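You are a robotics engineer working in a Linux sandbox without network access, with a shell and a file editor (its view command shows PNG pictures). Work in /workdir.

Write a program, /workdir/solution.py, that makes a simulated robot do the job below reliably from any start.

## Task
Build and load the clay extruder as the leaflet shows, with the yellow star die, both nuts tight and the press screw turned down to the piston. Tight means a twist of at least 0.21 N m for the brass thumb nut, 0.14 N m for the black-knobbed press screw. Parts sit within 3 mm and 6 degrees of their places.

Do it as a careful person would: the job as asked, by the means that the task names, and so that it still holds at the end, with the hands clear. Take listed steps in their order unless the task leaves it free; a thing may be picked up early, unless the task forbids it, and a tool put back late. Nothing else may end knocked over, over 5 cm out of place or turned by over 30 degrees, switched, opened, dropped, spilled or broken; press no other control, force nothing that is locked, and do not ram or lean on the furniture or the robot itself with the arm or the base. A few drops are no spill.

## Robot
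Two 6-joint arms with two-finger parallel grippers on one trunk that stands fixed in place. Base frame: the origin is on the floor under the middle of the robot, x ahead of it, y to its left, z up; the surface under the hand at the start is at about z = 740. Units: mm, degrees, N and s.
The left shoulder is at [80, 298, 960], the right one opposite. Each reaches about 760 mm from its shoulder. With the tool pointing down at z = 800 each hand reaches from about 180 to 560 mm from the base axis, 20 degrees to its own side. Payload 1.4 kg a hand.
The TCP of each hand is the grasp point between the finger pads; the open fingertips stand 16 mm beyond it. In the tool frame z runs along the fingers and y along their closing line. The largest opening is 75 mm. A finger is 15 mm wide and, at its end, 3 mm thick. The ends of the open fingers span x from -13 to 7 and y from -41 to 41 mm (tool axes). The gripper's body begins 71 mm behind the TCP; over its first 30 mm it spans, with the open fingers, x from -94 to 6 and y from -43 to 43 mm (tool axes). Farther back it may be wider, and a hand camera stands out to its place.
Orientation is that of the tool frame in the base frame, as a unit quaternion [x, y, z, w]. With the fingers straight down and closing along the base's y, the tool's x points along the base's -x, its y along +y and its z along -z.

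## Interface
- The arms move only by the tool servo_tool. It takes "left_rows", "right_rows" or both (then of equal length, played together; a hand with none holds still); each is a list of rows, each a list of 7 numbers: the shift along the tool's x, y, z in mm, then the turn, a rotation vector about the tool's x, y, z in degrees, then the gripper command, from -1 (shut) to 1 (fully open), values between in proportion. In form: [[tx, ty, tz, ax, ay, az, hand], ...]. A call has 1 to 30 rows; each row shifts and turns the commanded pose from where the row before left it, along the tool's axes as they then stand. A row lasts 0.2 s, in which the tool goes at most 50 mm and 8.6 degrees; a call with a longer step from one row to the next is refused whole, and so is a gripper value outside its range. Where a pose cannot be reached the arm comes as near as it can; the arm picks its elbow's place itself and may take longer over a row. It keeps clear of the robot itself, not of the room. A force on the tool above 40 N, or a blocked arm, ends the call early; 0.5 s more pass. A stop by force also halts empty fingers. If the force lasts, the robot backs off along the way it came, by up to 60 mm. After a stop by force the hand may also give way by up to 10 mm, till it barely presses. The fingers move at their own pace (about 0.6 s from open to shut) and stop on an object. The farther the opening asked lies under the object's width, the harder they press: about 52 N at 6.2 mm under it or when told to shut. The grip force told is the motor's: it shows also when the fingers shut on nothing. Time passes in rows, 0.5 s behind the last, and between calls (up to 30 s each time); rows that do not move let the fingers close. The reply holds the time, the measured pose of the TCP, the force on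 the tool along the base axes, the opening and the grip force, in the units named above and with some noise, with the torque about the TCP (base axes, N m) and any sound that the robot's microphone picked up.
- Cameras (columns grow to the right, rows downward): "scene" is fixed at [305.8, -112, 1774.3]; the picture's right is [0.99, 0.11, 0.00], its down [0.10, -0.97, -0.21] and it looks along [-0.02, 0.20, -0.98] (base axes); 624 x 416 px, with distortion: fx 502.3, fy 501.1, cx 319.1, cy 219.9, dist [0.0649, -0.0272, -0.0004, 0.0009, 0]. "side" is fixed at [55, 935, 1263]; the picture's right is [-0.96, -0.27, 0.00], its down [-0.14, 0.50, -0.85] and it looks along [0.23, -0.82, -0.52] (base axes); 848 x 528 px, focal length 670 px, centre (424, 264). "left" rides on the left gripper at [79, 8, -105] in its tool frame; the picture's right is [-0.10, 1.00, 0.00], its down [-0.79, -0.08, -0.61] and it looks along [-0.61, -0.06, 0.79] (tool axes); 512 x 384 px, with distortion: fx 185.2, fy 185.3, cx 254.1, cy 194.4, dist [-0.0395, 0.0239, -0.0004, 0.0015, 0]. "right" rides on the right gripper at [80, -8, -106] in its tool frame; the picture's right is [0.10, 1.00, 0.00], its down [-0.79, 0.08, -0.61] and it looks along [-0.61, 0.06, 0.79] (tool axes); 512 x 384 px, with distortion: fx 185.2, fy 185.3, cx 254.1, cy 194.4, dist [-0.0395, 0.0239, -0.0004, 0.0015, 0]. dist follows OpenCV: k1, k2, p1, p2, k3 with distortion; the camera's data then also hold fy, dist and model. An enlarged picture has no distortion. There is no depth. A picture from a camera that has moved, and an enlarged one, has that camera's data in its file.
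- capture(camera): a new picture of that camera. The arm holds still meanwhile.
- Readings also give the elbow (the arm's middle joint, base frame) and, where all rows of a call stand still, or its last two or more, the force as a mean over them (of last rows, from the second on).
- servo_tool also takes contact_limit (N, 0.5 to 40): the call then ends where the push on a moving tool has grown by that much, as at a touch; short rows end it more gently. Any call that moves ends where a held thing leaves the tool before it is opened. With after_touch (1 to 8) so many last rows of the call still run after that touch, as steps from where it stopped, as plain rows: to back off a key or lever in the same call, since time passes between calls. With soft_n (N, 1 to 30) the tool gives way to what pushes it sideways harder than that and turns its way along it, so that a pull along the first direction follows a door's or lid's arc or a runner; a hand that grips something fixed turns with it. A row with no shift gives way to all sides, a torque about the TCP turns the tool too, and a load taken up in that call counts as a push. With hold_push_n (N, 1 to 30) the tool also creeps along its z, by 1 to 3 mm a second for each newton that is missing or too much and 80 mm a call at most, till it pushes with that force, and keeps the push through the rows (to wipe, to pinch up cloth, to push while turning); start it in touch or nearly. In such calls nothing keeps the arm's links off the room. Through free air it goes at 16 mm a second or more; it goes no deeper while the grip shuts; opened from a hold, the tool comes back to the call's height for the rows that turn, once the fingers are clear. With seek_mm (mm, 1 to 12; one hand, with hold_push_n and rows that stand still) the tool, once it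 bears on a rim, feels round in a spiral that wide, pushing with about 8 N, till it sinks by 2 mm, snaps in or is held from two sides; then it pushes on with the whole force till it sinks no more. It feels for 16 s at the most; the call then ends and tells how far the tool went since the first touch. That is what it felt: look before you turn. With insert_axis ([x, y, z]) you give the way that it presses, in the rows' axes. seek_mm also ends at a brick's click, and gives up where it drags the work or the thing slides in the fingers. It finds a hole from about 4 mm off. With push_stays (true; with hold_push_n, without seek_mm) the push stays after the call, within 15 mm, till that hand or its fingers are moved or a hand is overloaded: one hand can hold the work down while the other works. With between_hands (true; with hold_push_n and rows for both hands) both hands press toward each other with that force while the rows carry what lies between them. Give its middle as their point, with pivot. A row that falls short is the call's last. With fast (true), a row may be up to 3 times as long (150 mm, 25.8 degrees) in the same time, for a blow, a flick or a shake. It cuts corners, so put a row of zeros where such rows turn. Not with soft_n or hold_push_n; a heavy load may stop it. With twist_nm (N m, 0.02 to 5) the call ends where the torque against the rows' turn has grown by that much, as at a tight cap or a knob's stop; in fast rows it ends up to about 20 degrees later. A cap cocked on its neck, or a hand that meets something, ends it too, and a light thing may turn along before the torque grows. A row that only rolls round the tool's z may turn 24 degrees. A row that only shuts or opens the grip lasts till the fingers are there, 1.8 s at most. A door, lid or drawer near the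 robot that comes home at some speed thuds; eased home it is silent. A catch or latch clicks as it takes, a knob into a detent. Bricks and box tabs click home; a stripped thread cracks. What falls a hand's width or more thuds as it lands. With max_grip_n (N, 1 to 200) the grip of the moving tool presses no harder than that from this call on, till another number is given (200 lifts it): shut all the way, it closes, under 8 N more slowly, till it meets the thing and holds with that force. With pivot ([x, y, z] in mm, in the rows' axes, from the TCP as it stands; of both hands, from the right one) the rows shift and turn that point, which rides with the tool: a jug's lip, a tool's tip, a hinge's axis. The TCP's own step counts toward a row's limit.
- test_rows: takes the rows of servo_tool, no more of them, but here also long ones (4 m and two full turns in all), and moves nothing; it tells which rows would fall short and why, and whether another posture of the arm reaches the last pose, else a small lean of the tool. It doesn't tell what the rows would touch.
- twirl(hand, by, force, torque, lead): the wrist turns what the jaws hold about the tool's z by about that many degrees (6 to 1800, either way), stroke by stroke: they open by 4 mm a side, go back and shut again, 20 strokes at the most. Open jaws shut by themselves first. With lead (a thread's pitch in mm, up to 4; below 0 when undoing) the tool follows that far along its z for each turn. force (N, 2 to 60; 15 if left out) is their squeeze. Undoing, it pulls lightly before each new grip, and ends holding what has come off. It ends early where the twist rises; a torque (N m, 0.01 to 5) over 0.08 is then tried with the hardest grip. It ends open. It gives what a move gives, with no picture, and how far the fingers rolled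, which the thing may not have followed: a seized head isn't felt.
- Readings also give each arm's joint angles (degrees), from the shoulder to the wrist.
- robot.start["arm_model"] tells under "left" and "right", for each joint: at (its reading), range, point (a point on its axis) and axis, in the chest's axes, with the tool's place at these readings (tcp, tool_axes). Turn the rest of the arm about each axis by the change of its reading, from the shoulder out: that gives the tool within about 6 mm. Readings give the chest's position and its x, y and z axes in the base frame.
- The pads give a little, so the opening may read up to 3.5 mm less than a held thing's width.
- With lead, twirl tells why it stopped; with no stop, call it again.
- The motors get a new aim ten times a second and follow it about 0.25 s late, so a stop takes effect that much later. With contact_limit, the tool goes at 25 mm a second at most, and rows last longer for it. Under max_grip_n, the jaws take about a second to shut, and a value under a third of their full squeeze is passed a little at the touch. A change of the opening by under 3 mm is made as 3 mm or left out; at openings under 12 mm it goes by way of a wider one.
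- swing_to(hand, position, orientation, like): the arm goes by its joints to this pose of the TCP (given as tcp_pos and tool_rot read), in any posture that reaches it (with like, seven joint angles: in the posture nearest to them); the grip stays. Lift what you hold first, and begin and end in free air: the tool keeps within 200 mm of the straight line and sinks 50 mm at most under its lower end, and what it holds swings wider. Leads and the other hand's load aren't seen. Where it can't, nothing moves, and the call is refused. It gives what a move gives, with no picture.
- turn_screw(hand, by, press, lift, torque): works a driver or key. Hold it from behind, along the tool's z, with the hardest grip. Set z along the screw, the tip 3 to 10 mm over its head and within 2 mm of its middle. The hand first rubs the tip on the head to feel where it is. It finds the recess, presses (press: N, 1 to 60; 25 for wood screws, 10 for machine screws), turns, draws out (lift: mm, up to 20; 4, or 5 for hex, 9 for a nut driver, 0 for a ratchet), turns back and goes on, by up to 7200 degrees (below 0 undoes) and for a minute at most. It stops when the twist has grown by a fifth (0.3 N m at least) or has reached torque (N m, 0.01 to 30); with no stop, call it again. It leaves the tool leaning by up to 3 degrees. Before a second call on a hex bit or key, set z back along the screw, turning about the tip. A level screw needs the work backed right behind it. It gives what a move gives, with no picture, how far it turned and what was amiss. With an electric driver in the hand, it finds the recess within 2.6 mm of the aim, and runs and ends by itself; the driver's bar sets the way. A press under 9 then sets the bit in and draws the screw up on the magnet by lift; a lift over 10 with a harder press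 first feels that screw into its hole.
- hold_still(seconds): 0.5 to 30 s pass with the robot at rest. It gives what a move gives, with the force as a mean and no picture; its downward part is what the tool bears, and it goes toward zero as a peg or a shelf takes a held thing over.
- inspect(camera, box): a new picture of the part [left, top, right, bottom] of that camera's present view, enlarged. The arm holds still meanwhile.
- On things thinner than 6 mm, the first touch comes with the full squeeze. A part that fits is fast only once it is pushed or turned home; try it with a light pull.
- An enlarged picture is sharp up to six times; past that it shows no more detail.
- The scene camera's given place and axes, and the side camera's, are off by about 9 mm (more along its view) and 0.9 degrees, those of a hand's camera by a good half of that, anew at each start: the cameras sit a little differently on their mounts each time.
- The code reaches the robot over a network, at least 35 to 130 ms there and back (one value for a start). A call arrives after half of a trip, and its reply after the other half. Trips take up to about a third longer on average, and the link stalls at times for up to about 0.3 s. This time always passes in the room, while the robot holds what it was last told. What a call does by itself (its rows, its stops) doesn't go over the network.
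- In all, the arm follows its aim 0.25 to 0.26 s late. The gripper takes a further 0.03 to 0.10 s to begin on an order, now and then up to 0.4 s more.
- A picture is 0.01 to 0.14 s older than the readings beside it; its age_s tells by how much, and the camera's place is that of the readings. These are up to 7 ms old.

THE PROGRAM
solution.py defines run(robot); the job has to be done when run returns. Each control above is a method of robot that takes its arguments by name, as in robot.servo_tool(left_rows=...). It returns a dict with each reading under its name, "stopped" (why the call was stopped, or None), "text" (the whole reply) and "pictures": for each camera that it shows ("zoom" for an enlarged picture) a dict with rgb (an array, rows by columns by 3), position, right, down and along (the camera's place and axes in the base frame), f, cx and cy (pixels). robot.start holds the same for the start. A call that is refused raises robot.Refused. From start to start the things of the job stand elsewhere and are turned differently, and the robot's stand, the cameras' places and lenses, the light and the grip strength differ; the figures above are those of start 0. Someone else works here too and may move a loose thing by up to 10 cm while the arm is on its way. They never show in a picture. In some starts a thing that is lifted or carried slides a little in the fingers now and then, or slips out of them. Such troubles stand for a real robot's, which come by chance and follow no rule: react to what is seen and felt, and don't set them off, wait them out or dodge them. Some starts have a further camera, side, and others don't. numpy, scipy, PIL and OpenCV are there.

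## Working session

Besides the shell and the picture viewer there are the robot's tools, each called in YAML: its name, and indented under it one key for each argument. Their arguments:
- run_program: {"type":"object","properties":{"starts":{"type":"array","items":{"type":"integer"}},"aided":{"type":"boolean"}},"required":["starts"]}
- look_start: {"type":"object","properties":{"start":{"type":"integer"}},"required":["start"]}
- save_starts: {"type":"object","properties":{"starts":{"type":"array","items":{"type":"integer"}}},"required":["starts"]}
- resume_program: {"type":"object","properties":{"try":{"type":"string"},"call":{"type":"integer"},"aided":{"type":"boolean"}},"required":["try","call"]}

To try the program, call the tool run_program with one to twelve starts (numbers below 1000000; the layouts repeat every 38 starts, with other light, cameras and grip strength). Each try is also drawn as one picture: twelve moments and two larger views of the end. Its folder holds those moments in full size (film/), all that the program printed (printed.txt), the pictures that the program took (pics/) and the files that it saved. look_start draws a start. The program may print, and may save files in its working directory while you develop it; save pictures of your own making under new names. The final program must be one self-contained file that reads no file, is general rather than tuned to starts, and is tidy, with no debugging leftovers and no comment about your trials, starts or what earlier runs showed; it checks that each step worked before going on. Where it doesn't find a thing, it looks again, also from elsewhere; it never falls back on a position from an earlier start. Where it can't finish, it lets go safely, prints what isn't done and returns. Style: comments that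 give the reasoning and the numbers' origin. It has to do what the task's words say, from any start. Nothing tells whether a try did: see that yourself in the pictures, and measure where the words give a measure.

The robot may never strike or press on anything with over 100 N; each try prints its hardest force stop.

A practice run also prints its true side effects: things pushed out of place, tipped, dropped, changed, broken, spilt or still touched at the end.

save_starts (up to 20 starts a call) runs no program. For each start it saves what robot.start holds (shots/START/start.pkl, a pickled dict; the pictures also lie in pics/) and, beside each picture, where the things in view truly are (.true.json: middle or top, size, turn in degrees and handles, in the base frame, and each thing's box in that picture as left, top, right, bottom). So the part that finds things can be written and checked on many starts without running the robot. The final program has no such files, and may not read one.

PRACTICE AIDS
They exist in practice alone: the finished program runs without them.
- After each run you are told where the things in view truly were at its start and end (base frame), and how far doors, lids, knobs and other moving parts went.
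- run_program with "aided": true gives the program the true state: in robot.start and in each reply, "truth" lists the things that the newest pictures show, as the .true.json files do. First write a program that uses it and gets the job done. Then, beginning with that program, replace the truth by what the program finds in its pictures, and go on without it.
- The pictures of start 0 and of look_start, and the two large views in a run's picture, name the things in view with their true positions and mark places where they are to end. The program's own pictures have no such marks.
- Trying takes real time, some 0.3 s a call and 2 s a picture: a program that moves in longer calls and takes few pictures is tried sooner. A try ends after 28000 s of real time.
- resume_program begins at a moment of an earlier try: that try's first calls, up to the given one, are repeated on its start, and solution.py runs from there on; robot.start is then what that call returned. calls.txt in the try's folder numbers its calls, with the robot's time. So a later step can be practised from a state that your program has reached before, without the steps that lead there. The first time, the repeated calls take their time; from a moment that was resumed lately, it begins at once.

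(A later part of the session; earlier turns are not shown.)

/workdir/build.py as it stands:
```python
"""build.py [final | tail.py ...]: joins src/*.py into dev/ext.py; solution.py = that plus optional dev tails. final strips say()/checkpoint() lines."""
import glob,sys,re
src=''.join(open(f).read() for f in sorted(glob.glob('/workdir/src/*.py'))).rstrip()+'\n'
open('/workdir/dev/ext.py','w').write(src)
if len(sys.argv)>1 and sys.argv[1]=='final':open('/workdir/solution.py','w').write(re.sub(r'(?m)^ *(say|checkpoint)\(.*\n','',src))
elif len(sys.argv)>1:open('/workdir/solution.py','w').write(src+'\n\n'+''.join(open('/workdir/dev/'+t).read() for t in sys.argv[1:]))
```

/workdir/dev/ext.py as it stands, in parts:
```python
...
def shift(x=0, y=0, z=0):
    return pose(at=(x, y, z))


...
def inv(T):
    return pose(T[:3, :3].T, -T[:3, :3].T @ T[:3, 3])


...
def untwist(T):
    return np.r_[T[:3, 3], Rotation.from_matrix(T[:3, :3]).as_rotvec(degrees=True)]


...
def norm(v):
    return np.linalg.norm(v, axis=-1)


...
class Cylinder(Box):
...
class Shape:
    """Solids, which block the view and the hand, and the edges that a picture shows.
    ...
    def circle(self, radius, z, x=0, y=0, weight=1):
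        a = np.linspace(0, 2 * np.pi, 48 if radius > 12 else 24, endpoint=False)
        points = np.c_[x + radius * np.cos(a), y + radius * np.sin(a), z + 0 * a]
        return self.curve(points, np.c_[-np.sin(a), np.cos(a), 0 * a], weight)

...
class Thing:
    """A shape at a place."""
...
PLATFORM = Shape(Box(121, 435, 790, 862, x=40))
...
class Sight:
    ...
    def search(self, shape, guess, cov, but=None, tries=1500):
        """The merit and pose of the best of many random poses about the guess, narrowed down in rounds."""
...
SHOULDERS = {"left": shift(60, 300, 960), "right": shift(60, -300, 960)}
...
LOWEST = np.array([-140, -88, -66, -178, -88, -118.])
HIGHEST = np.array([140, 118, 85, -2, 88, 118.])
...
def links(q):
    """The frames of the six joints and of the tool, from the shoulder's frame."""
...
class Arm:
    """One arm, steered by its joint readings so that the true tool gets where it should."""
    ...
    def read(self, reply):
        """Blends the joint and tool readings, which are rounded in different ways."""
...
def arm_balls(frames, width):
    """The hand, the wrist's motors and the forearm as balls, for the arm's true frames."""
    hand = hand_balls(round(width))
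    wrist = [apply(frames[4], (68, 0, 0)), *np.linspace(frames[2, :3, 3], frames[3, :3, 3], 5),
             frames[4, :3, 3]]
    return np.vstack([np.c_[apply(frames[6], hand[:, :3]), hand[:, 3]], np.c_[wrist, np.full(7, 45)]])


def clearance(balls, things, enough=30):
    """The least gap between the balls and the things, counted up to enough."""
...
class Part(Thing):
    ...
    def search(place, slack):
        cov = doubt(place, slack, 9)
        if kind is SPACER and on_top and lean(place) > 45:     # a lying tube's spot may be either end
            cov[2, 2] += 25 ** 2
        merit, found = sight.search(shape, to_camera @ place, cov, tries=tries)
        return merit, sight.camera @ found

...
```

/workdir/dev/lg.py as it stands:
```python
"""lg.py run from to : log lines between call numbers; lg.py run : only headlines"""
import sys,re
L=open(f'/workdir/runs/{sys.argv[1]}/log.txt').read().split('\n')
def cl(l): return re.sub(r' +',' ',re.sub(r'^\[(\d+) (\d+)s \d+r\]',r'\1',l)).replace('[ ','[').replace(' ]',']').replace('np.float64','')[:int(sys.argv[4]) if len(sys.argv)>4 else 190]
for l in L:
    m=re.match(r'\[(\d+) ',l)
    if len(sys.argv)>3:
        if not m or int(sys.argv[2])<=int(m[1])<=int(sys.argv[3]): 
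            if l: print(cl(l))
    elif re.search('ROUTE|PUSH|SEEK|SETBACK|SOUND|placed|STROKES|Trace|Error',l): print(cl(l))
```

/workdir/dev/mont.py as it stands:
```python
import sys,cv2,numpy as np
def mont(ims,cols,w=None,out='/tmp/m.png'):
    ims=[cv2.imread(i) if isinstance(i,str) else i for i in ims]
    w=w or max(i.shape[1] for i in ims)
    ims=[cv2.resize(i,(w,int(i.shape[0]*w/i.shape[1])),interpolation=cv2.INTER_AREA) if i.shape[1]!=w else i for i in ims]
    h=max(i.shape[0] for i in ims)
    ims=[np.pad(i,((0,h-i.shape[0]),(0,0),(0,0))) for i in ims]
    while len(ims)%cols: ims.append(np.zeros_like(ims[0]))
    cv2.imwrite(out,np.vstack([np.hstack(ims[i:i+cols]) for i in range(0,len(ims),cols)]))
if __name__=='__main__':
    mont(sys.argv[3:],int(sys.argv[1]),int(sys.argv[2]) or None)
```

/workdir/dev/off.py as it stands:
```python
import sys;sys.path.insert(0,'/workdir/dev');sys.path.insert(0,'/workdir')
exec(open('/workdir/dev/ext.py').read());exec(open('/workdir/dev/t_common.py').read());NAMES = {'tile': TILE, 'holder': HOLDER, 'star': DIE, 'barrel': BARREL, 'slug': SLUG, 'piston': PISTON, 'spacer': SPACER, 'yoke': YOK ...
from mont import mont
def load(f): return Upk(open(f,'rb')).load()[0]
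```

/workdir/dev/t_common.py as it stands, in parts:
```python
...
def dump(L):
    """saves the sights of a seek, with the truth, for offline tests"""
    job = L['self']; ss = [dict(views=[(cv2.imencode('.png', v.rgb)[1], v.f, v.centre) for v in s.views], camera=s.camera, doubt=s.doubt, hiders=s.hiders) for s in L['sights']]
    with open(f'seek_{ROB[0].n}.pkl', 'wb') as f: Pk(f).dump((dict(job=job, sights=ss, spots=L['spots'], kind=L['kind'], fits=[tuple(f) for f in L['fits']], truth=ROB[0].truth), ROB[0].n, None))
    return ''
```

```bash
cd /workdir && cat src/30_vision.py; sed -n 200,258p src/20_shapes.py
```

```text
# --------------------------------------------------------------- edge fitting

Fit = namedtuple("Fit", "pose cov score count")


class View:
    """One picture and its lens."""

    def __init__(self, picture):
        self.rgb = np.ascontiguousarray(np.asarray(picture["rgb"])[..., :3])
        self.size = np.array(self.rgb.shape[1::-1])
        self.f = float(picture["f"])
        self.centre = np.array([picture["cx"], picture["cy"]]) - .5   # pixel middles are whole here
        # The root evens out the contrast between dark and bright regions.
        self.tone = np.sqrt(cv2.GaussianBlur(self.rgb.astype(np.float32), (0, 0), .8) + 10)
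        self.maps, self.place = {}, camera_place(picture)

    def project(self, points):
        return points[..., :2] / np.maximum(points[..., 2:], 1) * self.f + self.centre

    def shows(self, pixels):
        inside = (pixels > 2) & (pixels < self.size - 3)
        return inside[..., 0] & inside[..., 1]

    def sample(self, image, pixels):
        flat = pixels.reshape(len(pixels), -1, 2).astype(np.float32)
        values = cv2.remap(image, flat, None, cv2.INTER_LINEAR, borderMode=cv2.BORDER_REPLICATE)
        return values.reshape(*pixels.shape[:-1], -1)

    def edge_maps(self, blur):
        """For eight directions, how clear an edge runs near each pixel (0 to 1)."""
        if blur not in self.maps:
            image = cv2.GaussianBlur(self.tone, (0, 0), blur / 2)
            gx, gy = (cv2.Sobel(image, cv2.CV_32F, *d) / 4 for d in ((1, 0), (0, 1)))
            xx, xy, yy = (cv2.transform(g, np.ones((1, 3))) for g in (gx * gx, gx * gy, gy * gy))
            maps = []
            for a in np.arange(8) * np.pi / 4:
                excess = (xx - yy) * float(np.cos(a)) + xy * float(2 * np.sin(a))
                clear = np.maximum(excess, 0)
                clear /= clear + (xx + yy - excess) / 2 + 1 / blur
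                maps.append(cv2.GaussianBlur(clear, (0, 0), blur * .7))
            self.maps[blur] = np.array(maps)
        return self.maps[blur]

    def rate(self, poses, edges, blur):
        """How well the edges meet those of the picture, for each of many poses."""
        axes = poses[:, :3, :3].transpose(0, 2, 1)
        points = edges[:, :3] @ axes + poses[:, None, :3, 3]
        pixels = self.project(points)
        ways = self.project(points + .1 * edges[:, 3:6] @ axes) - pixels
        across = np.round(np.arctan2(ways[..., 0], -ways[..., 1]) * 8 / np.pi).astype(int) % 8
        at = np.clip(np.round(pixels).astype(int), 0, self.size - 1)
        values = np.where(self.shows(pixels), self.edge_maps(blur)[across, at[..., 1], at[..., 0]], .1)
        return values @ edges[:, 6] / edges[:, 6].sum()

    def steps(self, T, edges, reach):
        """The steps of colour across each edge point: their offsets (px), how clear
        they are, and how the point's own offset changes with a twist of T."""
        points, ways = apply(T, edges[:, :3]), edges[:, 3:6] @ T[:3, :3].T
        pixels = self.project(points)
        along = self.project(points + .1 * ways) - pixels
        along /= norm(along)[:, None] + 1e-12
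        across = np.c_[-along[:, 1], along[:, 0]]
        offsets = np.arange(-reach - 1., reach + 2)
        grid = (pixels[:, None, None] + offsets[:, None, None] * across[:, None, None]
                + np.array([-1.5, 0, 1.5])[:, None] * along[:, None, None])
        colours = self.sample(self.tone, grid).mean(2)
        slope = norm(colours[:, 2:] - colours[:, :-2])
        before, here, after = slope[:, :-2], slope[:, 1:-1], slope[:, 2:]
        peak = (here >= before) & (here > after)
        between = peak * (before - after) / np.minimum(2 * (before - 2 * here + after), -1e-6)
        depth = points[:, 2:]
        pull = self.f / depth * np.c_[across, -(across * points[:, :2] / depth).sum(1)] @ T[:3, :3]
        jacobian = np.c_[pull, np.radians(np.cross(edges[:, :3], pull))]
        return offsets[2:-2] + between, peak * here ** 2 / (here ** 2 + 1), jacobian


class Sight:
    """Pictures from one place of a camera, and the things that may stand in the way.

    Poses of shapes are in the camera's frame in visible, search and fit.
    """

    def __init__(self, views, camera, doubt, hiders):
        self.views, self.camera, self.doubt, self.hiders = views, camera, doubt, hiders

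    def visible(self, shape, T, but=None):
        edges = shape.edges(inv(T)[:3, 3])
        points = apply(T, edges[:, :3])
        keep = (points[:, 2] > 20) & np.any([v.shows(v.project(points)) for v in self.views], 0)
        world = inv(self.camera)
        others = [(h.shape, world @ h.place) for h in self.hiders if h is not but]
        for other, at in [(shape, T)] + others:
            rays = points[keep] / norm(points[keep])[:, None]
            if (norm(np.cross(rays, apply(at, other.middle))) < other.reach).any():
                local = inv(at)
                keep[keep] = ~other.hides(apply(local, points[keep]), local[:3, 3])
        return edges[keep]

    def rate(self, shape, places, blur):
        """How well the shape fits at each of many places (stand's frame), seen with a blur in mm."""
        view, poses = self.views[0], inv(self.camera) @ places
        edges = np.random.default_rng(0).permutation(self.visible(shape, poses[0]))[:70]
        if len(edges) < 8:
            return np.full(len(places), .1)
        return view.rate(poses, edges, int(np.clip(blur * view.f / poses[0, 2, 3], 2, 10)))

    def search(self, shape, guess, cov, but=None, tries=1500):
        """The merit and pose of the best of many random poses about the guess, narrowed down in rounds."""
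        view, random = self.views[0], np.random.default_rng(0)
        edges = self.visible(shape, guess, but)
        edges = random.permutation(edges[view.shows(view.project(apply(guess, edges[:, :3])))])[:140]
        if len(edges) < 8:
            return 0, guess
        root = np.linalg.cholesky(cov)
        draws = np.vstack([np.zeros(6), random.normal(size=(tries, 6))])
        for blur, scatter in ((5, .3), (3, .15), (2, .07), (2, 0)):
            merit = view.rate(guess @ twist(draws @ root.T), edges, blur) - .002 * norm(draws) ** 2
            best = draws[np.argsort(-merit)[:tries // 50]]
            draws = np.repeat(best, 25, 0)
            draws = np.vstack([best, draws + scatter * random.normal(size=draws.shape)])
        return merit.max(), guess @ twist(root @ best[0])

    def fit(self, shape, guess, cov, start=None, but=None, widths=(4, 2.5, 1.5, 1, 1)):
        """Draws the shape's edges onto the nearest steps of colour, ever more choosily.

        The score is the share of the edge points that end on a clear step.
        """
        T, prior = guess if start is None else start, np.linalg.inv(cov)
        for width in widths:
            edges = self.visible(shape, T, but)
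            shown = [edges[v.shows(v.project(apply(T, edges[:, :3])))] for v in self.views]
            weight = np.vstack(shown)[:, 6]
            if len(weight) < 8:
                return Fit(guess, cov, 0, 0)
            found = [v.steps(T, e, int(3 * width + 2)) for v, e in zip(self.views, shown) if len(e)]
            offsets, clear, jacobian = (np.vstack(part) for part in zip(*found))
            gone, step = untwist(inv(guess) @ T), np.zeros(6)
            for _ in range(4):
                miss = offsets - (jacobian @ step)[:, None]
                share = clear * np.exp(-.5 * (miss / width) ** 2)
                total = share.sum(1)
                trust = weight * total / (total + .25) / (2 * width) ** 2
                information = jacobian.T @ (jacobian * trust[:, None]) + prior
                pull = jacobian.T @ (trust * (share * miss).sum(1) / (total + 1e-9))
                step += np.linalg.solve(information, pull - prior @ (gone + step))
            T = T @ twist(step)
        return Fit(T, np.linalg.inv(information), weight @ share.max(1) / weight.sum(), weight.sum())

    def find(self, shape, guess, cov, but=None, wide=False):
        """Fits a shape in the stand's frame; cov is the doubt about the guess in its own axes.

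        Blur makes a thing look some tenths of a mm too large or small, so that part
        of its seeming distance is taken for an illusion and removed again.
        """
        guess = inv(self.camera) @ guess
        cov = cov + carried(self.doubt, inv(guess))
        ray = np.r_[shape.middle - inv(guess)[:3, 3], 0, 0, 0] * .35 / shape.reach
        loose = cov + np.outer(ray, ray)
        fits = [self.fit(shape, guess, loose, guess, but)]
        if wide:
            start = self.search(shape, guess, loose, but)[1]
            fits += [self.fit(shape, guess, loose, start, but, widths) for widths in ((4, 2.5, 1.5, 1), (1.5, 1, 1))]
        best = max(fits, key=lambda found: found.score)
        moved = cov @ np.linalg.solve(loose, untwist(inv(guess) @ best.pose))
        return best._replace(pose=self.camera @ guess @ twist(moved))

    def greenish(self, points):
        """Whether a third of these points (stand's frame) show at least a fifth less red than green."""
        view = self.views[0]
        red, green, _ = view.sample(view.rgb, view.project(apply(inv(self.camera), points))).T
        return (red < .8 * green).mean() > 1 / 3

    def find_camera(self, wide=False):
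        """Fits the bench, before anything is touched, and so tells where the camera truly is."""
        found = self.find(BENCH, np.eye(4), spread(.01, .001), wide=wide)
        camera = inv(found.pose) @ self.camera
        return found._replace(pose=camera, cov=carried(found.cov, inv(camera)))


def camera_place(picture):
    """Where the robot believes the camera to be, in its base frame."""
    axes = np.array([picture["right"], picture["down"], picture["along"]], float).T
    return pose(Rotation.from_matrix(axes).as_matrix(), picture["position"])


def zoom(robot, name, points=None, margin=1.15):
    """A picture without distortion of these points (camera's frame), or of the whole view."""
    lens = robot.start["pictures"][name]
    size = np.array(np.shape(lens["rgb"])[1::-1])
    low, high = np.zeros(2), size
    if points is not None:
        pixels = points[:, :2] / np.maximum(points[:, 2:], 20) * lens["f"] + [lens["cx"], lens["cy"]]
        low, high = np.clip(pixels.min(0), 0, size), np.clip(pixels.max(0), 0, size)
        half = size / 2 * np.clip(margin * ((high - low) / size).max(), 1 / 6, 1)
        middle = np.clip((low + high) / 2, half, size - half)
        low, high = middle - half, middle + half
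    box = [int(round(v)) for v in (*low, *high)]
    return View(robot.inspect(camera=name, box=box)["pictures"]["zoom"])

        s.circle(4.7, 12, x).circle(4.7, 0, x)
    return s


def puck_shape(radius, height, inset, rise):
    """A cylinder whose rims are chamfered by inset and rise."""
    s = Shape(Cylinder(radius, rise, height - rise), Cylinder(radius - inset, 0, rise),
              Cylinder(radius - inset, height - rise, height))
    for face, rim in ((0, rise), (height, height - rise)):
        s.circle(radius - inset, face, weight=.7).circle(radius, rim, weight=.7)
    return s.wall(radius, rise, height - rise)


def barrel_shape():
    s = Shape(Cylinder(27.5, 0, 60), holes=(Cylinder(20, 9, 60), Cylinder(23.7, 0, 9)))
    s.circle(27.5, 60).circle(20, 60).wall(27.5, 9, 60).circle(27.8, 8.1).circle(27.8, 2.1)
    return s.circle(27.5, 0, weight=.4).circle(23.7, 0)


def spacer_shape():
    s = Shape(Cylinder(7.8, 0, 74)).wall(7.8, 0, 74)
    return s.circle(7.8, 74).circle(4.3, 74).circle(7.8, 0).circle(4.3, 0)


def yoke_shape():
    s = Shape(Box(72, 18, 0, 10), Cylinder(12.7, 10, 15))
    s.rectangle(72, 18, 10).rectangle(72, 18, 0, weight=.4)
    s.circle(12.7, 15).circle(12.7, 10, weight=.5).circle(6.3, 15).circle(6.3, 0)
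    for x in RODS:
        s.circle(4.55, 10, x).circle(4.55, 0, x)
    return s


def nut_shape():
    s = Shape(Cylinder(14.5, 5, 15), Cylinder(7.5, 0, 5)).wall(14.5, 5, 15).wall(7.5, 0, 5)
    s.circle(14.5, 15).circle(14.5, 5, weight=.6).circle(4.25, 15)
    return s.circle(7.5, 0).circle(7.5, 5).circle(4.7, 0)


def screw_shape():
    s = Shape(Cylinder(20.5, 57.7, 72), Cylinder(5, 0, 53), Cylinder(11, 53, 57.7))
    s.wall(5.4, 2, 52).circle(3.7, 0, weight=.3).circle(9, 53.2, weight=.3).wall(22.3, 57.7, 69.5)
    a = np.arange(60) * np.pi / 30
    out, along = np.c_[np.cos(a), np.sin(a), 0 * a], np.c_[-np.sin(a), np.cos(a), 0 * a]
    for z in 3.3 + 4 * np.arange(12):       # the thread's crests
        s.curve(5.5 * out[::6] + (0, 0, z), along[::6], .7)
    for z, radius, face in ((72, 18.7, 1), (69.5, 21.7, 1), (57.7, 21.7, -1)):      # the six-lobed knob
        s.rim((radius + 1.3 * np.cos(6 * a))[:, None] * out + (0, 0, z), face)
    return s


STAND, BENCH = stand_shape(), bench_shape()
GROUND = Thing(Shape(BOARD, Box(900, 900, TABLE - 50, TABLE)))
# The leaflet is an A3 card that leans back by 30 degrees; its origin is the middle of its foot.
LEAFLET = Shape(Box(152, 210, -6, 0, x=152)).rectangle(152, 210, 0, x=152)
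LEAFLET_LEAN = Ry(-60.3)
# The slab that the arms stand on, in the robot's base frame.
PLATFORM = Shape(Box(121, 435, 790, 862, x=40))
```

```bash
cd /workdir && grep -n "TEXT" runs/047_start23/log.txt | head -20 | cut -c1-300; echo; grep -h "TEXT" runs/04[0-7]_start*/log.txt | sed 's/^\[[^]]*\] *//' | sed 's/[0-9.]\+/N/g' | sort | uniq -c | sort -rn | head -30 | cut -c1-260; echo; grep -l "out of reach, appr" runs/04*_start*/log.txt
```

```text
183:[207 296s 482r]    TEXT left hand out of reach, approached as far as the arm can: row 17 (row 17: the arm would meet the robot's body; short by 6.0 mm and 1.0 degrees)
186:[209 298s 484r]    TEXT left hand out of reach, approached as far as the arm can: row 2 (row 2: the arm would meet the robot's body; short by 7.0 mm and 1.0 degrees)

     32 TEXT stopped in row N (left hand): the torque grew by the amount asked; the commanded pose is now the measured one
     17 TEXT stopped in row N (right hand): the torque grew by the amount asked; the commanded pose is now the measured one
      9 TEXT stopped in row N (left hand): the held thing left the tool; the commanded pose is now the measured one
      4 TEXT stopped in row N (right hand): the held thing left the tool; the commanded pose is now the measured one
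      3 TEXT stopped in row N (left hand): the arm was blocked; the commanded pose is now the measured one
      3 TEXT N times; it has an f, cx and cy of its own
      2 TEXT left joints allow a turn about the tool's z of: [N, -N]
      2 TEXT left hand out of reach, approached as far as the arm can: row N (row N: the arm would meet the robot's body; short by N mm and N degrees)
      1 TEXT stopped in row N (left hand): the force on the tool passed its limit at N N (the readings are from after the stop); the commanded pose is now the measured one
      1 TEXT right joints allow a turn about the tool's z of: [N, -N]
      1 TEXT left joints allow a turn about the tool's z of: [N, N]
      1 TEXT left hand out of reach, approached as far as the arm can: row N (row N: the arm can't take that pose from this posture; short by N mm and N degrees)
      1 TEXT left hand out of reach, approached as far as the arm can: row N (row N: joint N at its end (N is at the shoulder); short by N mm and N degrees)

runs/040_start53/log.txt
runs/045_start44/log.txt
runs/047_start23/log.txt
```

```bash
cd /workdir && n=$(grep -n "out of reach, appr" runs/047_start23/log.txt | head -1 | cut -d: -f1); sed -n "$((n-8)),$((n+30))p" runs/047_start23/log.txt | grep -v "change\|drift" | cut -c1-260
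```

```text
[206 292s 479r] ROUTE barrel left 0.46 55 [-1.31  0.   51.39  0.   -7.5   0.  ] [  0.19   0.58 104.79] True
[207 296s 482r]    TEXT left hand out of reach, approached as far as the arm can: row 17 (row 17: the arm would meet the robot's body; short by 6.0 mm and 1.0 degrees)
[208 296s 483r]   measure barrel 0.69 192.6 [ 1.66  2.46 -0.18] 0.23
[209 298s 484r]    TEXT left hand out of reach, approached as far as the arm can: row 2 (row 2: the arm would meet the robot's body; short by 7.0 mm and 1.0 degrees)
[209 298s 484r]    BLOCKED goal [-17.92  -5.49  54.67 -55.2   -0.56   2.63] q [-15.9   -9.21  52.48 -50.52  -1.19   2.4 ] command [-18.79  -4.27  55.09 -56.1    0.05   3.48] lag [-1.23 -0.17 -1.01 -1.41 -0.09  0.07 -0.43  1.77  0.79  0.59  0.84  1.15]
[209 298s 484r] SETBACK something is in the left hand's way
[221 302s 493r]   scene stand 0.62 1720.8 [-0.17 -0.51 -0.01 -0.03 -0.06  0.14]
[221 302s 493r] SURVEY [('yoke', array([ -60., -216.,    0.]), 0), ('barrel', array([-149.,  172.,   -0.]), 0), ('spacer', array([ 55., 230.,   0.]), 0), ('spacer', array([ 55., 160.,  -0.]), 0), ('clay slug', array([-111.,  310.,    0.]), 0), ('thumb nut', ar
[221 302s 494r] ROUTE barrel left 0.51 55 [-1.31  0.   51.39  0.   -7.5   0.  ] [  0.19   0.58 104.79] True
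[222 308s 497r]    BLOCKED goal [-21.    -8.21  52.84 -50.13  -3.97 -24.42] q [-19.02 -12.36  50.6  -46.32  -5.1  -24.41] command [-22.37  -8.52  53.78 -51.7   -3.92 -23.91] lag [-1.93  0.23 -0.31 -2.11  0.61  0.51 -1.13  1.37  1.49 -0.11  1.54  1.27]
[222 308s 497r] SETBACK something is in the left hand's way
[234 313s 507r]   scene stand 0.62 1720.8 [-0.18 -0.51 -0.01 -0.03 -0.06  0.15]
[234 313s 507r] SURVEY [('yoke', array([ -60., -216.,    0.]), 0), ('barrel', array([-149.,  172.,   -0.]), 0), ('spacer', array([ 55., 230.,   0.]), 0), ('spacer', array([ 55., 160.,  -0.]), 0), ('clay slug', array([-111.,  310.,    0.]), 0), ('thumb nut', ar
```

```bash
cd /workdir && for r in 040_start53 045_start44; do n=$(grep -n "out of reach, appr" runs/$r/log.txt | head -1 | cut -d: -f1); echo "== $r"; sed -n "$((n-3)),$((n+14))p" runs/$r/log.txt | grep -v "change\|drift" | cut -c1-240; done; sed -n 205,212p runs/047_start23/calls.txt | cut -c1-300; python3 - <<'E'
import pickle,glob
f=sorted(glob.glob('/workdir/shots/*/start.pkl'))[0]
s=pickle.load(open(f,'rb'))
print(s['text'][:1500])
print(s['arm_model']['left'])
E
```

```text
== 040_start53
[1030 1695s 2801r]   stand 0.59 446.3 [-1.22  3.32  0.23  0.22 -0.03 -1.05]
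[1030 1695s 2801r] placed press screw 56.6 0.59 290.6 [  0.11   0.2   -1.12   0.13   0.71 -51.53]
[1031 1696s 2802r] STROKES left 1.36 [ -3.83   0.    73.92   0.   -22.5    0.  ] 30
[1032 1701s 2805r]    TEXT left hand out of reach, approached as far as the arm can: row 17 (row 17: joint 4 at its end (1 is at the shoulder); short by 8.0 mm and 3.0 degrees)
[1033 1701s 2806r] STROKE seen 0.52 [ -0.03  -0.67 138.86  -0.27  -0.05 -51.44] 137.6
[1035 1704s 2807r]     settled 2 [-6.85 -0.31 -4.54  0.35  2.32 -0.22]
[1037 1705s 2810r] STROKE seen 0.57 [  0.22   0.01 138.14  -0.46   0.05 -52.94] 137.6
[1039 1708s 2811r]     settled 2 [-3.3  -0.26 -1.17  0.08  1.39  0.12]
[1039 1708s 2811r]     begin [ 4.16 -2.96  1.22]
[1041 1715s 2835r]     end [-0.26 -1.85 -0.3 ] -119.52 43.1 False [-4.   1.6  0. ] [ 0.03 -0.02  0.07]
[1044 1721s 2841r] STROKE seen 0.55 [ -0.26  -1.23 137.34  -0.55  -0.07 -51.91] 137.02
[1046 1723s 2842r]     settled 2 [-2.24 -0.21 -0.37  0.14  0.55 -0.06]
[1046 1723s 2842r]     begin [ 2.37 -1.76  0.38]
[1048 1732s 2867r]     end [ 0.43  0.26 -0.37] -119.66 43.0 False [0.7 0.2 1.3] [-0.04 -0.16  0.06]
[1051 1737s 2873r] STROKE seen 0.55 [ -0.55  -1.43 136.99  -0.5    0.03 -53.13] 136.43
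[1053 1739s 2874r]     settled 2 [ 0.08 -2.1   0.48  0.22 -0.18 -0.07]
[1053 1739s 2874r]     begin [ 0.84  1.64 -0.5 ]
[1055 1747s 2900r]     end [ 1.38  3.   -1.33] -119.26 42.9 False [-3.7  1.8  0.5] [ 0.04 -0.12  0.01]
== 045_start44
205 291.7 s servo_tool
206 291.8 s inspect
207 296.1 s servo_tool
208 296.2 s inspect
209 297.6 s servo_tool
210 301.6 s servo_tool
211 301.7 s inspect
212 301.7 s inspect
time_s: 0.0
left_tcp_pos: [284.0, 278.1, 1019.1]
left_tool_rot: [0.001, 1.0, 0.004, 0.006]
left_ft_force: [0.0, -0.2, 0.2]
left_ft_torque: [0.02, 0.02, -0.02]
left_grip_width: 75.0
left_grasp_force: 0.1
left_joint angles: [5.1, -0.8, 0.0, 96.4, 83.7, 90.6, 5.0]
left_elbow: [76.0, 299.1, 1224.0]
right_tcp_pos: [266.8, -26.8, 975.6]
right_tool_rot: [-0.004, 1.0, -0.006, -0.01]
right_ft_force: [-0.6, 0.0, 0.1]
right_ft_torque: [0.01, -0.03, 0.01]
right_grip_width: 75.0
right_grasp_force: 0.0
right_joint angles: [47.3, 23.3, 0.0, 77.6, 80.4, 89.6, 46.9]
right_elbow: [145.0, -208.0, 1201.7]
chest position: [-0.0, 0.0, 960.1]
chest axes: [[1.0, 0.0004, 0.0], [-0.0004, 1.0, 0.0], [0.0, 0.0, 1.0]]
{'at': [5.1, -0.78, 0.0, 96.38, 83.73, 90.59, 5.02], 'range': [[-148.0, 173.0], [-88.0, 118.0], [0.0, 0.0], [2.0, 175.0], [-88.0, 88.0], [2.0, 178.0], [-118.0, 118.0]], 'point': [[60.0, 300.0, -40.9], [79.9, 298.2, 0.0], [79.9, 298.2, 0.0], [76.3, 298.5, 264.0], [325.0, 276.3, 299.8], [365.2, 272.7, 226.3], [326.3, 276.6, 190.5]], 'axis': [[0.0, 0.0, -1.0], [0.0889, 0.996, 0.0], [0.0, 0.0, 0.0], [0.0889, 0.996, 0.0], [0.0889, 0.996, 0.0], [0.996, -0.0889, 0.0118], [-0.0127, -0.0092, 0.9999]], 'slides': [False, False, False, False, False, False, False], 'tcp': [284.0, 277.8, 59.0], 'tool_axes': [[-0.9999, 0.0014, -0.0127], [0.0013, 1.0, 0.0092], [0.0127, 0.0092, -0.9999]]}sed: invalid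 option -- '2'
Usage: sed [OPTION]... {script-only-if-no-other-script} [input-file]...

  -n, --quiet, --silent
                 suppress automatic printing of pattern space
      --debug
                 annotate program execution
  -e script, --expression=script
                 add the script to the commands to be executed
  -f script-file, --file=script-file
                 add the contents of script-file to the commands to be executed
  --follow-symlinks
                 follow symlinks when processing in place
  -i[SUFFIX], --in-place[=SUFFIX]
                 edit files in place (makes backup if SUFFIX supplied)
  -l N, --line-length=N
                 specify the desired line-wrap length for the 'l' command
  --posix
                 disable all GNU extensions.
  -E, -r, --regexp-extended
                 use extended regular expressions in the script
                 (for portability use POSIX -E).
  -s, --separate
                 consider files as separate rather than as a single,
                 continuous long stream.
      --sandbox
                 operate in sandbox mode (disable e/r/w commands).
  -u, --unbuffered
                 load minimal amounts of data from the input files and flush
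                 the output buffers more often
  -z, --null-data
                 separate lines by NUL characters
      --help     display this help and exit
      --version  output version information and exit

If no -e, --expression, -f, or --file option is given, then the first
non-option argument is taken as the sed script to interpret.  All
remaining arguments are names of input files; if no input files are
specified, then the standard input is read.

GNU sed home page: <https://www.gnu.org/software/sed/>.
General help using GNU software: <https://www.gnu.org/gethelp/>.
```

View /workdir/start0/pics/000_side.png

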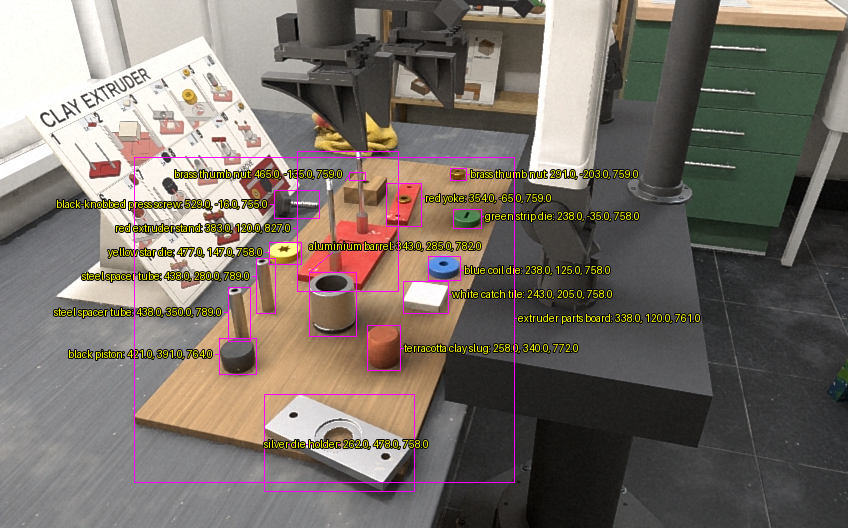

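```bash
cd /workdir && cat > dev/t_body.py <<'E'
def run(robot):
    rng = np.random.default_rng(1); out = []
    for name in ('left', 'right'):
        arm = Arm(robot, name)
        now = links(arm.q)[6]
        n = 0
        while n < (500 if name == 'left' else 200):
            q = rng.uniform(LOWEST + 5, HIGHEST - 5); q[0] = rng.uniform(-80, 80); q[4] *= .6
            T = SHOULDERS[name] @ links(q)[6]
            if not (120 < T[0, 3] < 400 and 745 < T[2, 3] < 980 and T[2, 2] < -.3): continue
            balls = arm_balls(SHOULDERS[name] @ links(q), 75)
            plat = clearance(balls, [Thing(PLATFORM)], 100)
            hb = balls[:-7]
            col = (norm(hb[:, :2] - SHOULDERS[name][:2, 3]) - hb[:, 3]).min()
            if plat < -15 or not (15 < col < 110 or plat < 20): continue
            qs = np.linspace(arm.q, q, 13)
            tools = [links(x)[6] for x in qs]
            rows = [[*map(float, untwist(inv(a) @ b)), 1.] for a, b in zip(tools, tools[1:])]
            try: r = robot.test_rows(**{name + '_rows': rows})['text']
            except robot.Refused as e: r = 'REFUSED ' + str(e)
            out.append((name, q, arm.q, r)); n += 1
            if n < 6: print(q, plat, col, r)
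    pickle.dump(out, open('body.pkl', 'wb'))
E
python3 build.py t_common.py t_body.py && echo ok
```

```text
ok
```

run_program:
  starts: [0]
  aided: true

```text
start 0: the program ran to its end; ended at 41 s after 700 calls; force stops 0; side effects: none; picture: runs/048_start0/film.png
truly, at the start (base frame, mm): white catch tile middle [243.0, 205.0, 758.0], turned -90.0 degrees; silver die holder middle [262.0, 478.0, 758.0], turned 166.0 degrees; yellow star die middle [477.0, 147.0, 758.0], turned -162.0 degrees; aluminium barrel middle [343.0, 285.0, 782.0], turned -90.0 degrees; terracotta clay slug middle [258.0, 340.0, 772.0], turned -169.0 degrees; black piston middle [421.0, 391.0, 764.0], turned -174.0 degrees; steel spacer tube middle [438.0, 280.0, 789.0], turned -90.0 degrees; steel spacer tube middle [438.0, 350.0, 789.0], turned -90.0 degrees; red yoke middle [354.0, -65.0, 759.0], turned 97.0 degrees; brass thumb nut middle [291.0, -203.0, 759.0], turned 71.0 degrees; brass thumb nut middle [465.0, -135.0, 759.0], turned -75.0 degrees; black-knobbed press screw middle [529.0, -16.0, 755.0], turned -2.0 degrees; green strip die middle [238.0, -35.0, 758.0], turned -90.0 degrees; blue coil die middle [238.0, 125.0, 758.0], turned -90.0 degrees; extruder parts board middle [338.0, 120.0, 761.0], turned -90.0 degrees; red extruder stand middle [383.0, 120.0, 827.0], turned -90.0 degrees
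truly, at the end (base frame, mm): white catch tile middle [243.0, 205.0, 758.0], turned -90.0 degrees; silver die holder middle [262.0, 478.0, 758.0], turned 166.0 degrees; yellow star die middle [477.0, 147.0, 758.0], turned -162.0 degrees; aluminium barrel middle [343.0, 285.0, 782.0], turned -90.0 degrees; terracotta clay slug middle [258.0, 340.0, 772.0], turned -169.0 degrees; black piston middle [421.0, 391.0, 764.0], turned -174.0 degrees; steel spacer tube middle [438.0, 280.0, 789.0], turned -90.0 degrees; steel spacer tube middle [438.0, 350.0, 789.0], turned -90.0 degrees; red yoke middle [354.0, -65.0, 759.0], turned 97.0 degrees; brass thumb nut middle [291.0, -203.0, 759.0], turned 71.0 degrees; brass thumb nut middle [465.0, -135.0, 759.0], turned -75.0 degrees; black-knobbed press screw middle [529.0, -16.0, 755.0], turned -2.0 degrees; green strip die middle [238.0, -35.0, 758.0], turned -90.0 degrees; blue coil die middle [238.0, 125.0, 758.0], turned -90.0 degrees; extruder parts board middle [338.0, 120.0, 761.0], turned -90.0 degrees; red extruder stand middle [383.0, 120.0, 827.0], turned -90.0 degrees
[-35.97  13.23  34.13 -16.82 -26.55 -21.87] 1.6243442666063856 85.48469730038258 every row is in reach
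[ 29.88 -46.54  59.53 -26.11   5.44  53.43] 18.77661450715732 42.27436300221092 left hand would fall short: row 11, 12 (row 11: the arm would meet the robot's body; short by 14.0 mm and 6.0 degrees; no clear posture reaches the last pose from here; it does with the tool turned by [-30.0, 4.0, -4.0] degrees about the base axes)
[-79.98  14.08  32.22 -75.84  23.69 -37.07] 0.9138159920906048 232.74287849156133 left hand would fall short: row 5, 6, 7, 8, 9, 10, 11, 12 (row 5: the arm would meet the other arm; short by 13.0 mm and 4.0 degrees; another posture of the arm reaches the last pose)
[ -58.93   -9.48   60.84  -54.79   41.   -105.52] 17.66021028067875 118.98958779580744 every row is in reach
[-36.45 -19.64  71.92 -93.76 -24.51 -35.03] 10.860196939941865 120.64426469545444 every row is in reach
[ 43.   -31.76  66.03 -87.96  38.19  -0.41] 29.90066267552413 103.859500062334 every row is in reach
[ 57.28  38.84  25.05 -60.12 -21.33   9.08] 9.243354662832509 182.5313680013164 every row is in reach
[ -4.47 -68.18  78.94 -57.5   31.98 -39.86] 31.04579434426089 38.858871929092274 every row is in reach
[ 40.68  -5.88  44.02 -31.59   8.54 -37.96] 9.06574766800361 102.24809881148852 every row is in reach
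[  21.42   39.49   75.87 -172.66   49.7    16.53] 15.825882795343468 149.45499759261983 every row is in reach
```

```bash
cd /workdir && cat > /tmp/tb.py <<'E'
exec(open("/workdir/dev/off.py").read())
D = pickle.load(open('/workdir/runs/048_start0/body.pkl','rb'))
rows=[]
for name,q,q0,r in D:
    if 'REFUSED' in r or 'other arm' in r: continue
    if 'every row' in r: rows.append((name,q,0)); continue
    if "robot's body" in r:
        first=int(re.search(r'\(row (\d+)',r).group(1))
        qs=np.linspace(q0,q,13)
        rows.append((name,qs[first],1)); rows.append((name,qs[first-1],0))
    else: print(r[:150])
def feats(name,q):
    fr=SHOULDERS[name]@links(q); b=arm_balls(fr,75); hb=b[:-7]
    plat=clearance(hb,[Thing(PLATFORM)],100); platw=clearance(b[-7:],[Thing(PLATFORM)],100)
    col=clearance(np.vstack([hb,b[-7:-6]]),[Thing(Shape(Cylinder(1,862,1000)),shift(*SHOULDERS[name][:2,3]))],200)
    a,c=fr[1,:3,3],fr[2,:3,3]; bb=np.vstack([hb,b[-7:-6]])
    t=np.clip((bb[:,:3]-a)@(c-a)/264**2,0,1); up=(norm(bb[:,:3]-a-t[:,None]*(c-a))-bb[:,3])
    return plat,platw,col,up.min(),up.argmin()-len(bb)
F=np.array([[*feats(n,q),y] for n,q,y in rows])
print(len(F),F[:,-1].sum())
bad=F[F[:,-1]==1]
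np.set_printoptions(precision=0,suppress=True,linewidth=200)
print(bad[np.argsort(-np.minimum(bad[:,2],bad[:,3]))][:45])
ok=F[F[:,-1]==0]
print(np.percentile(ok[:,:4],[0,1,5,10],axis=0))
pickle.dump(rows,open('/tmp/bodyrows.pkl','wb'))
E
python3 /tmp/tb.py 2>&1 | tail -70
```

```text
866 223.0
[[    1.    82.   200.   224.    -3.     1.]
 [  -12.    85.   200.   247.   -28.     1.]
 [   -5.    12.   200.   253.   -28.     1.]
 [   -5.   100.   200.   273.   -28.     1.]
 [   -8.    86.   200.   240.   -28.     1.]
 [    2.   100.   200.   203.    -2.     1.]
 [  -12.    15.   200.   272.    -1.     1.]
 [    0.    41.   200.   217.   -28.     1.]
 [  -11.   100.   200.   222.    -2.     1.]
 [   -3.   100.   200.   196.   -28.     1.]
 [   -1.    67.   200.   193.   -28.     1.]
 [   -1.    98.   200.   191.    -3.     1.]
 [   19.    -5.   200.   189.    -1.     1.]
 [   -6.    88.   200.   186. -1066.     1.]
 [   -8.   100.   192.   185. -1101.     1.]
 [   54.    -8.   200.   185.    -1.     1.]
 [   -9.   100.   199.   182.    -2.     1.]
 [   -2.   100.   186.   174. -1080.     1.]
 [   -3.    85.   163.   167. -1070.     1.]
 [   -9.    52.   159.   200. -1111.     1.]
 [  -13.    80.   152.   186. -1118.     1.]
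 [   -3.    19.   167.   152.    -2.     1.]
 [   -8.    18.   171.   151.   -28.     1.]
 [   -3.    81.   150.   154.   -28.     1.]
 [  -14.    36.   165.   148.   -28.     1.]
 [   -5.    80.   148.   158. -1081.     1.]
 [   -3.   100.   162.   140.    -3.     1.]
 [   -6.    93.   143.   137.    -3.     1.]
 [   -1.    84.   136.   164. -1084.     1.]
 [   -2.    95.   174.   136.    -2.     1.]
 [   -3.     6.   177.   134.    -2.     1.]
 [   -4.   100.   133.   156. -1066.     1.]
 [    2.    77.   129.   138.    -3.     1.]
 [   -5.   100.   156.   128.    -3.     1.]
 [  -26.    88.   127.   139.    -3.     1.]
 [  -11.   100.   125.   141.  -931.     1.]
 [   -6.   100.   124.   170.  -998.     1.]
 [   -8.    68.   138.   123.   -28.     1.]
 [   -4.    63.   139.   122.   -28.     1.]
 [   -7.    51.   121.   123.    -2.     1.]
 [   -4.    49.   120.   132. -1112.     1.]
 [   -9.    93.   122.   120.    -3.     1.]
 [   -1.    41.   116.   128.   -28.     1.]
 [   -3.   100.   117.   114. -1084.     1.]
 [   -2.    80.   125.   112.   -28.     1.]]
[[-16. -11.  12.  13.]
 [ -9.   3.  21.  23.]
 [ -0.  30.  37.  31.]
 [  2.  61.  48.  39.]]
```

```bash
cd /workdir && cat >> /tmp/tb.py <<'E'
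print('----')
m=(F[:,0]>5)&(F[:,1]>5)
G=F[m]
im=np.full((620,620,3),255,np.uint8)
for f in G:
    cv2.circle(im,(int(10+f[2]*6),int(610-f[3]*6)),3,(0,0,255) if f[5] else (0,160,0),-1)
for k in range(0,101,10):
    cv2.putText(im,str(k),(10+k*6,618),0,.35,(0,0,0)); cv2.putText(im,str(k),(0,610-k*6),0,.35,(0,0,0))
cv2.imwrite('/tmp/b.png',im)
bad=G[G[:,5]==1]; print(bad[np.argsort(-bad[:,2])][:25])
print(feats('left',np.array([-17.92,-5.49,54.67,-55.2,-0.56,2.63])), feats('left',np.array([-15.9,-9.21,52.48,-50.52,-1.19,2.4])), feats('left',np.array([-18.79,-4.27,55.09,-56.1,0.05,3.48])))
E
python3 /tmp/tb.py 2>&1 | sed -n '/----/,$p'
```

```text
----
[[    8.   100.    65.    49. -1066.     1.]
 [   77.   100.    64.    46. -1082.     1.]
 [   22.   100.    64.    47.  -931.     1.]
 [   27.   100.    63.    45.  -896.     1.]
 [   36.   100.    62.    46. -1066.     1.]
 [   49.   100.    61.    44. -1112.     1.]
 [   18.    86.    60.    12.    -2.     1.]
 [   48.   100.    60.    44. -1075.     1.]
 [   31.   100.    59.    46. -1076.     1.]
 [   40.   100.    59.    43.  -998.     1.]
 [   64.   100.    57.    41. -1008.     1.]
 [   26.   100.    57.    48. -1066.     1.]
 [   53.   100.    57.    42.  -872.     1.]
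 [   34.   100.    56.    50. -1107.     1.]
 [   49.   100.    56.    42. -1041.     1.]
 [   78.   100.    55.    42.  -750.     1.]
 [   61.   100.    54.    36.    -2.     1.]
 [   47.   100.    53.    42.  -930.     1.]
 [   52.   100.    53.    35.  -590.     1.]
 [   68.   100.    51.    35.    -2.     1.]
 [   62.   100.    51.    44. -1070.     1.]
 [   34.   100.    51.    35.  -998.     1.]
 [   44.   100.    50.    32.  -768.     1.]
 [   28.   100.    50.    39. -1066.     1.]
 [   75.   100.    49.    33.    -2.     1.]]
(np.float64(47.41435974475669), 100, np.float64(52.8530087289401), np.float64(37.29131865019944), np.int64(-2)) (np.float64(55.65978453935993), 100, np.float64(52.80622825838661), np.float64(33.91965601876502), np.int64(-2)) (np.float64(44.60789313733846), 100, np.float64(52.39164129482799), np.float64(38.16845321218747), np.int64(-2))
```

View /tmp/b.png

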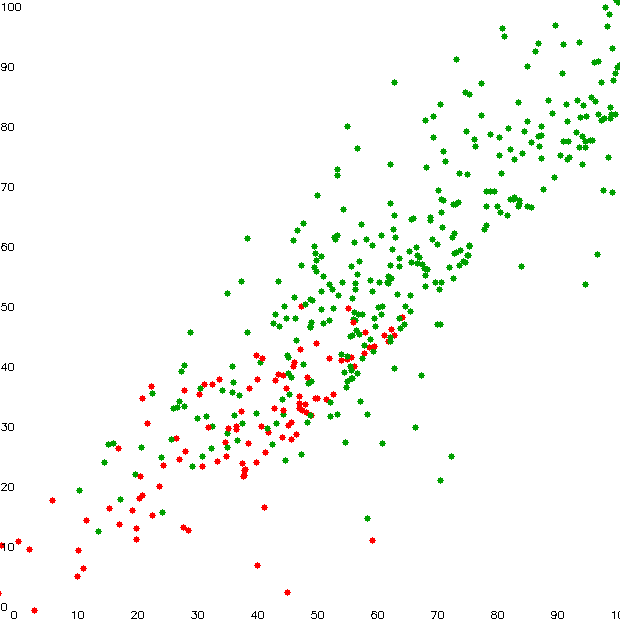

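```bash
cd /workdir && python3 dev/lg.py 047_start26 | cut -c1-200 | head -70
```

```text
66 ROUTE white tile left 5.76 50 [-3.83 0. 21.42 0. -22.5 0.] [-3.83 0. 31.42] True
73 SETBACK the fingers missed the white tile
87 ROUTE white tile left 5.28 50 [-3.83 0. 21.42 0. -22.5 0.] [-3.83 0. 31.42] True
129 placed white tile 54.1 0.63 168.0 [-0.58 0.19 0.42 -0.27 0.34 -0.37]
135 ROUTE die holder left 3.78 58 [-1. 0. 18.95 0. -30. 0.] [1.17 1.58 61.98] True
169 placed die holder 71.4 0.6 388.8 [0.52 0.55 0.41 0.53 -0.17 179.91]
174 ROUTE yellow star die right 5.48 46 [-5. 0. 22.95 0. -30. 0.] [-4.13 -0.63 73.66] True
210 placed yellow star die 50.0 0.67 150.6 [-0.75 0.56 0.24 -0.02 -0.52 -0.19]
215 ROUTE barrel left 1.63 55 [-3.83 0. 51.92 0. -22.5 0.] [-1.95 4.02 106.09] True
254 placed barrel 68.0 0.65 368.8 [-0.65 -0.8 -0.58 0.16 0.07 -59.54]
259 ROUTE clay slug left 4.67 38 [-3.83 0. 40.92 0. -22.5 0.] [-3.05 1.21 134.5] True
294 placed clay slug 51.0 0.5 64.4 [-0. 1.04 0.14 -0.95 -0.72 -30.41]
298 ROUTE piston left 4.82 38.6 [-5. 0. 30.25 0. -30. 0.] [-3.69 3.14 133.7] True
302 ROUTE piston left 4.39 38.6 [-3.83 0. 30.42 0. -22.5 0.] [-2.68 2.55 133.87] True
340 placed piston 50.3 0.63 154.4 [-0.9 0.44 -0.15 -0.26 -0.22 -30.06]
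343 ROUTE spacer left 1.89 15.6 [-3.83 0. 64.92 0. -22.5 0.] [-2.63 58.95 119.54] True
378 placed spacer 28.2 0.65 176.0 [0.76 -0.2 -0.22 0.21 0.55 -30.]
383 ROUTE spacer left 3.13 15.6 [-6.09 0. 64.29 0. -37.5 0.] [-4.51 -52.92 119.25] True
421 placed spacer 28.2 0.56 176.0 [1.05 -1.14 0.2 -0.57 -0.62 -44.89]
426 ROUTE yoke left 9.16 36 [-26.09 0. 18.29 0. -37.5 0.] [0.08 25.68 147.58] True
455 placed yoke 48.3 0.67 393.2 [-1.23 0.05 0.21 -0.55 -0.33 -179.84]
458 ROUTE thumb nut right 2.52 29 [-7.07 0. 20.56 0. -45. 0.] [-3.46 50.62 166.75] True
483 placed thumb nut 42.5 0.74 205.6 [0.18 -0.04 0.2 0.08 -0.43 35.07]
484 STROKES left 6.0 [-3.83 0. 21.92 0. -22.5 0.] 30
644 ROUTE thumb nut right 0.74 29 [-3.83 0. 21.92 0. -22.5 0.] [-2.37 -60.49 168.16] True
674 placed thumb nut 42.8 0.64 183.6 [0.83 -0.03 -0.55 -0.18 0.09 19.6]
675 STROKES right 4.52 [-3.83 0. 21.92 0. -22.5 0.] 90
900 SETBACK the thumb nut does not get tight
914 STROKES right 3.2 [-3.83 0. 21.92 0. -22.5 0.] 90
1042 SETBACK the thumb nut does not get tight
1056 STROKES right 3.29 [-3.83 0. 21.92 0. -22.5 0.] 90
1107 ROUTE press screw right 1.64 44.0 [-8.66 0. 60.49 -0. -120. -0.] [-129.67 170.33 29.3] False
1114 ROUTE press screw right 5.65 14.3 [0. 29.2 64.85 0. 127.28 127.28] [-160.01 -233.17 50.27] False
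1130 SETBACK the right arm was stopped: stopped in row 4 (right hand): the held thing left the tool; the commanded pose is now the measured one
1144 ROUTE press screw right 2.61 44.0 [-6.09 0. 73.29 0. -37.5 0.] [-5.57 -4.17 210.72] True
1178 placed press screw 55.8 0.6 301.8 [-1.18 -0.29 -0.04 0.05 0.63 39.93]
1179 STROKES left 5.05 [-6.09 0. 73.29 0. -37.5 0.] 30
```

```bash
cd /workdir && python3 - <<'E'
import glob,re,numpy as np
R=[]
for f in sorted(glob.glob('runs/04[067]_start*/log.txt')):
    L=open(f).read().split('\n')
    for i,l in enumerate(L):
        m=re.search(r'gripped ([\d.]+) ([\d.]+) \[(.*)\]',l)
        if m:
            off=np.array(m.group(3).split(),float); w,w2=float(m.group(1)),float(m.group(2))
            R.append((f[5:17],l[:14],w,w2,off,-3.5<w2-w<5))
n=np.array([np.linalg.norm(r[4][:3]) for r in R]); print(len(R),np.percentile(n,[50,90,95,99]))
for r in R:
    if np.linalg.norm(r[4][:3])>3.5 or not r[5]: print(*r)
E
```

```text
472 [1.24114846 1.78879227 2.08375333 4.87284112]
040_start40/ [284 372s 465r 38.0 37.0 [-4.46 -0.3  -3.18  0.03 -0.52  0.04] True
040_start53/ [602 955s 1609 29.0 0.0 [-0.84  0.02 -0.41  0.15 -0.23  0.01] False
040_start53/ [625 978s 1632 29.0 0.0 [ 0.29  0.85  0.59  0.03 -0.02 -0.24] False
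040_start53/ [654 1006s 167 29.0 0.0 [-0.16 -1.99  0.89  0.12 -0.18 -0.08] False
046_start79/ [817 1325s 258 44.0 42.8 [ 0.92 -4.53  0.    0.61 -0.01  0.11] True
046_start85/ [708 1051s 178 29.0 28.5 [ 2.32 -2.14  3.13 -0.23 -0.47  0.28] True
046_start90/ [829 1353s 237 14.3 0.0 [-0.56  0.29  1.51 -0.35 -0.53  0.06] False
047_start128 [805 1401s 240 14.3 0.0 [ 0.77 -0.23  0.68  0.01  0.03 -0.05] False
047_start23/ [267 347s 538r 55.0 53.8 [-2.68  3.23  9.52  0.13 -0.13  0.25] True
047_start23/ [346 448s 667r 55.0 53.8 [-2.45 -1.53  8.55  0.2  -0.38  0.37] True
047_start23/ [458 596s 855r 55.0 53.8 [-1.14 -1.13  8.98  0.   -0.13  0.26] True
047_start23/ [570 742s 1031 55.0 53.8 [-0.4  -1.03  7.79 -0.12  0.73  0.14] True
047_start25/ [913 1516s 271 11.0 0.0 [ 1.03  0.52  0.66 -0.1   0.03  0.04] False
047_start25/ [938 1551s 275 11.0 0.0 [-0.27 -0.08  1.27  0.18 -0.52 -0.03] False
047_start25/ [1020 1701s 29 44.0 0.0 [-0.28 -0.92 -0.22  0.02 -0.16  0.15] False
047_start25/ [1075 1786s 30 11.0 0.0 [ 0.34 -0.91  1.64  0.07  0.06 -0.  ] False
047_start26/ [72 113s 169r] 50.0 0.0 [ 0.28  1.09  0.12  0.12  0.08 -0.02] False
```

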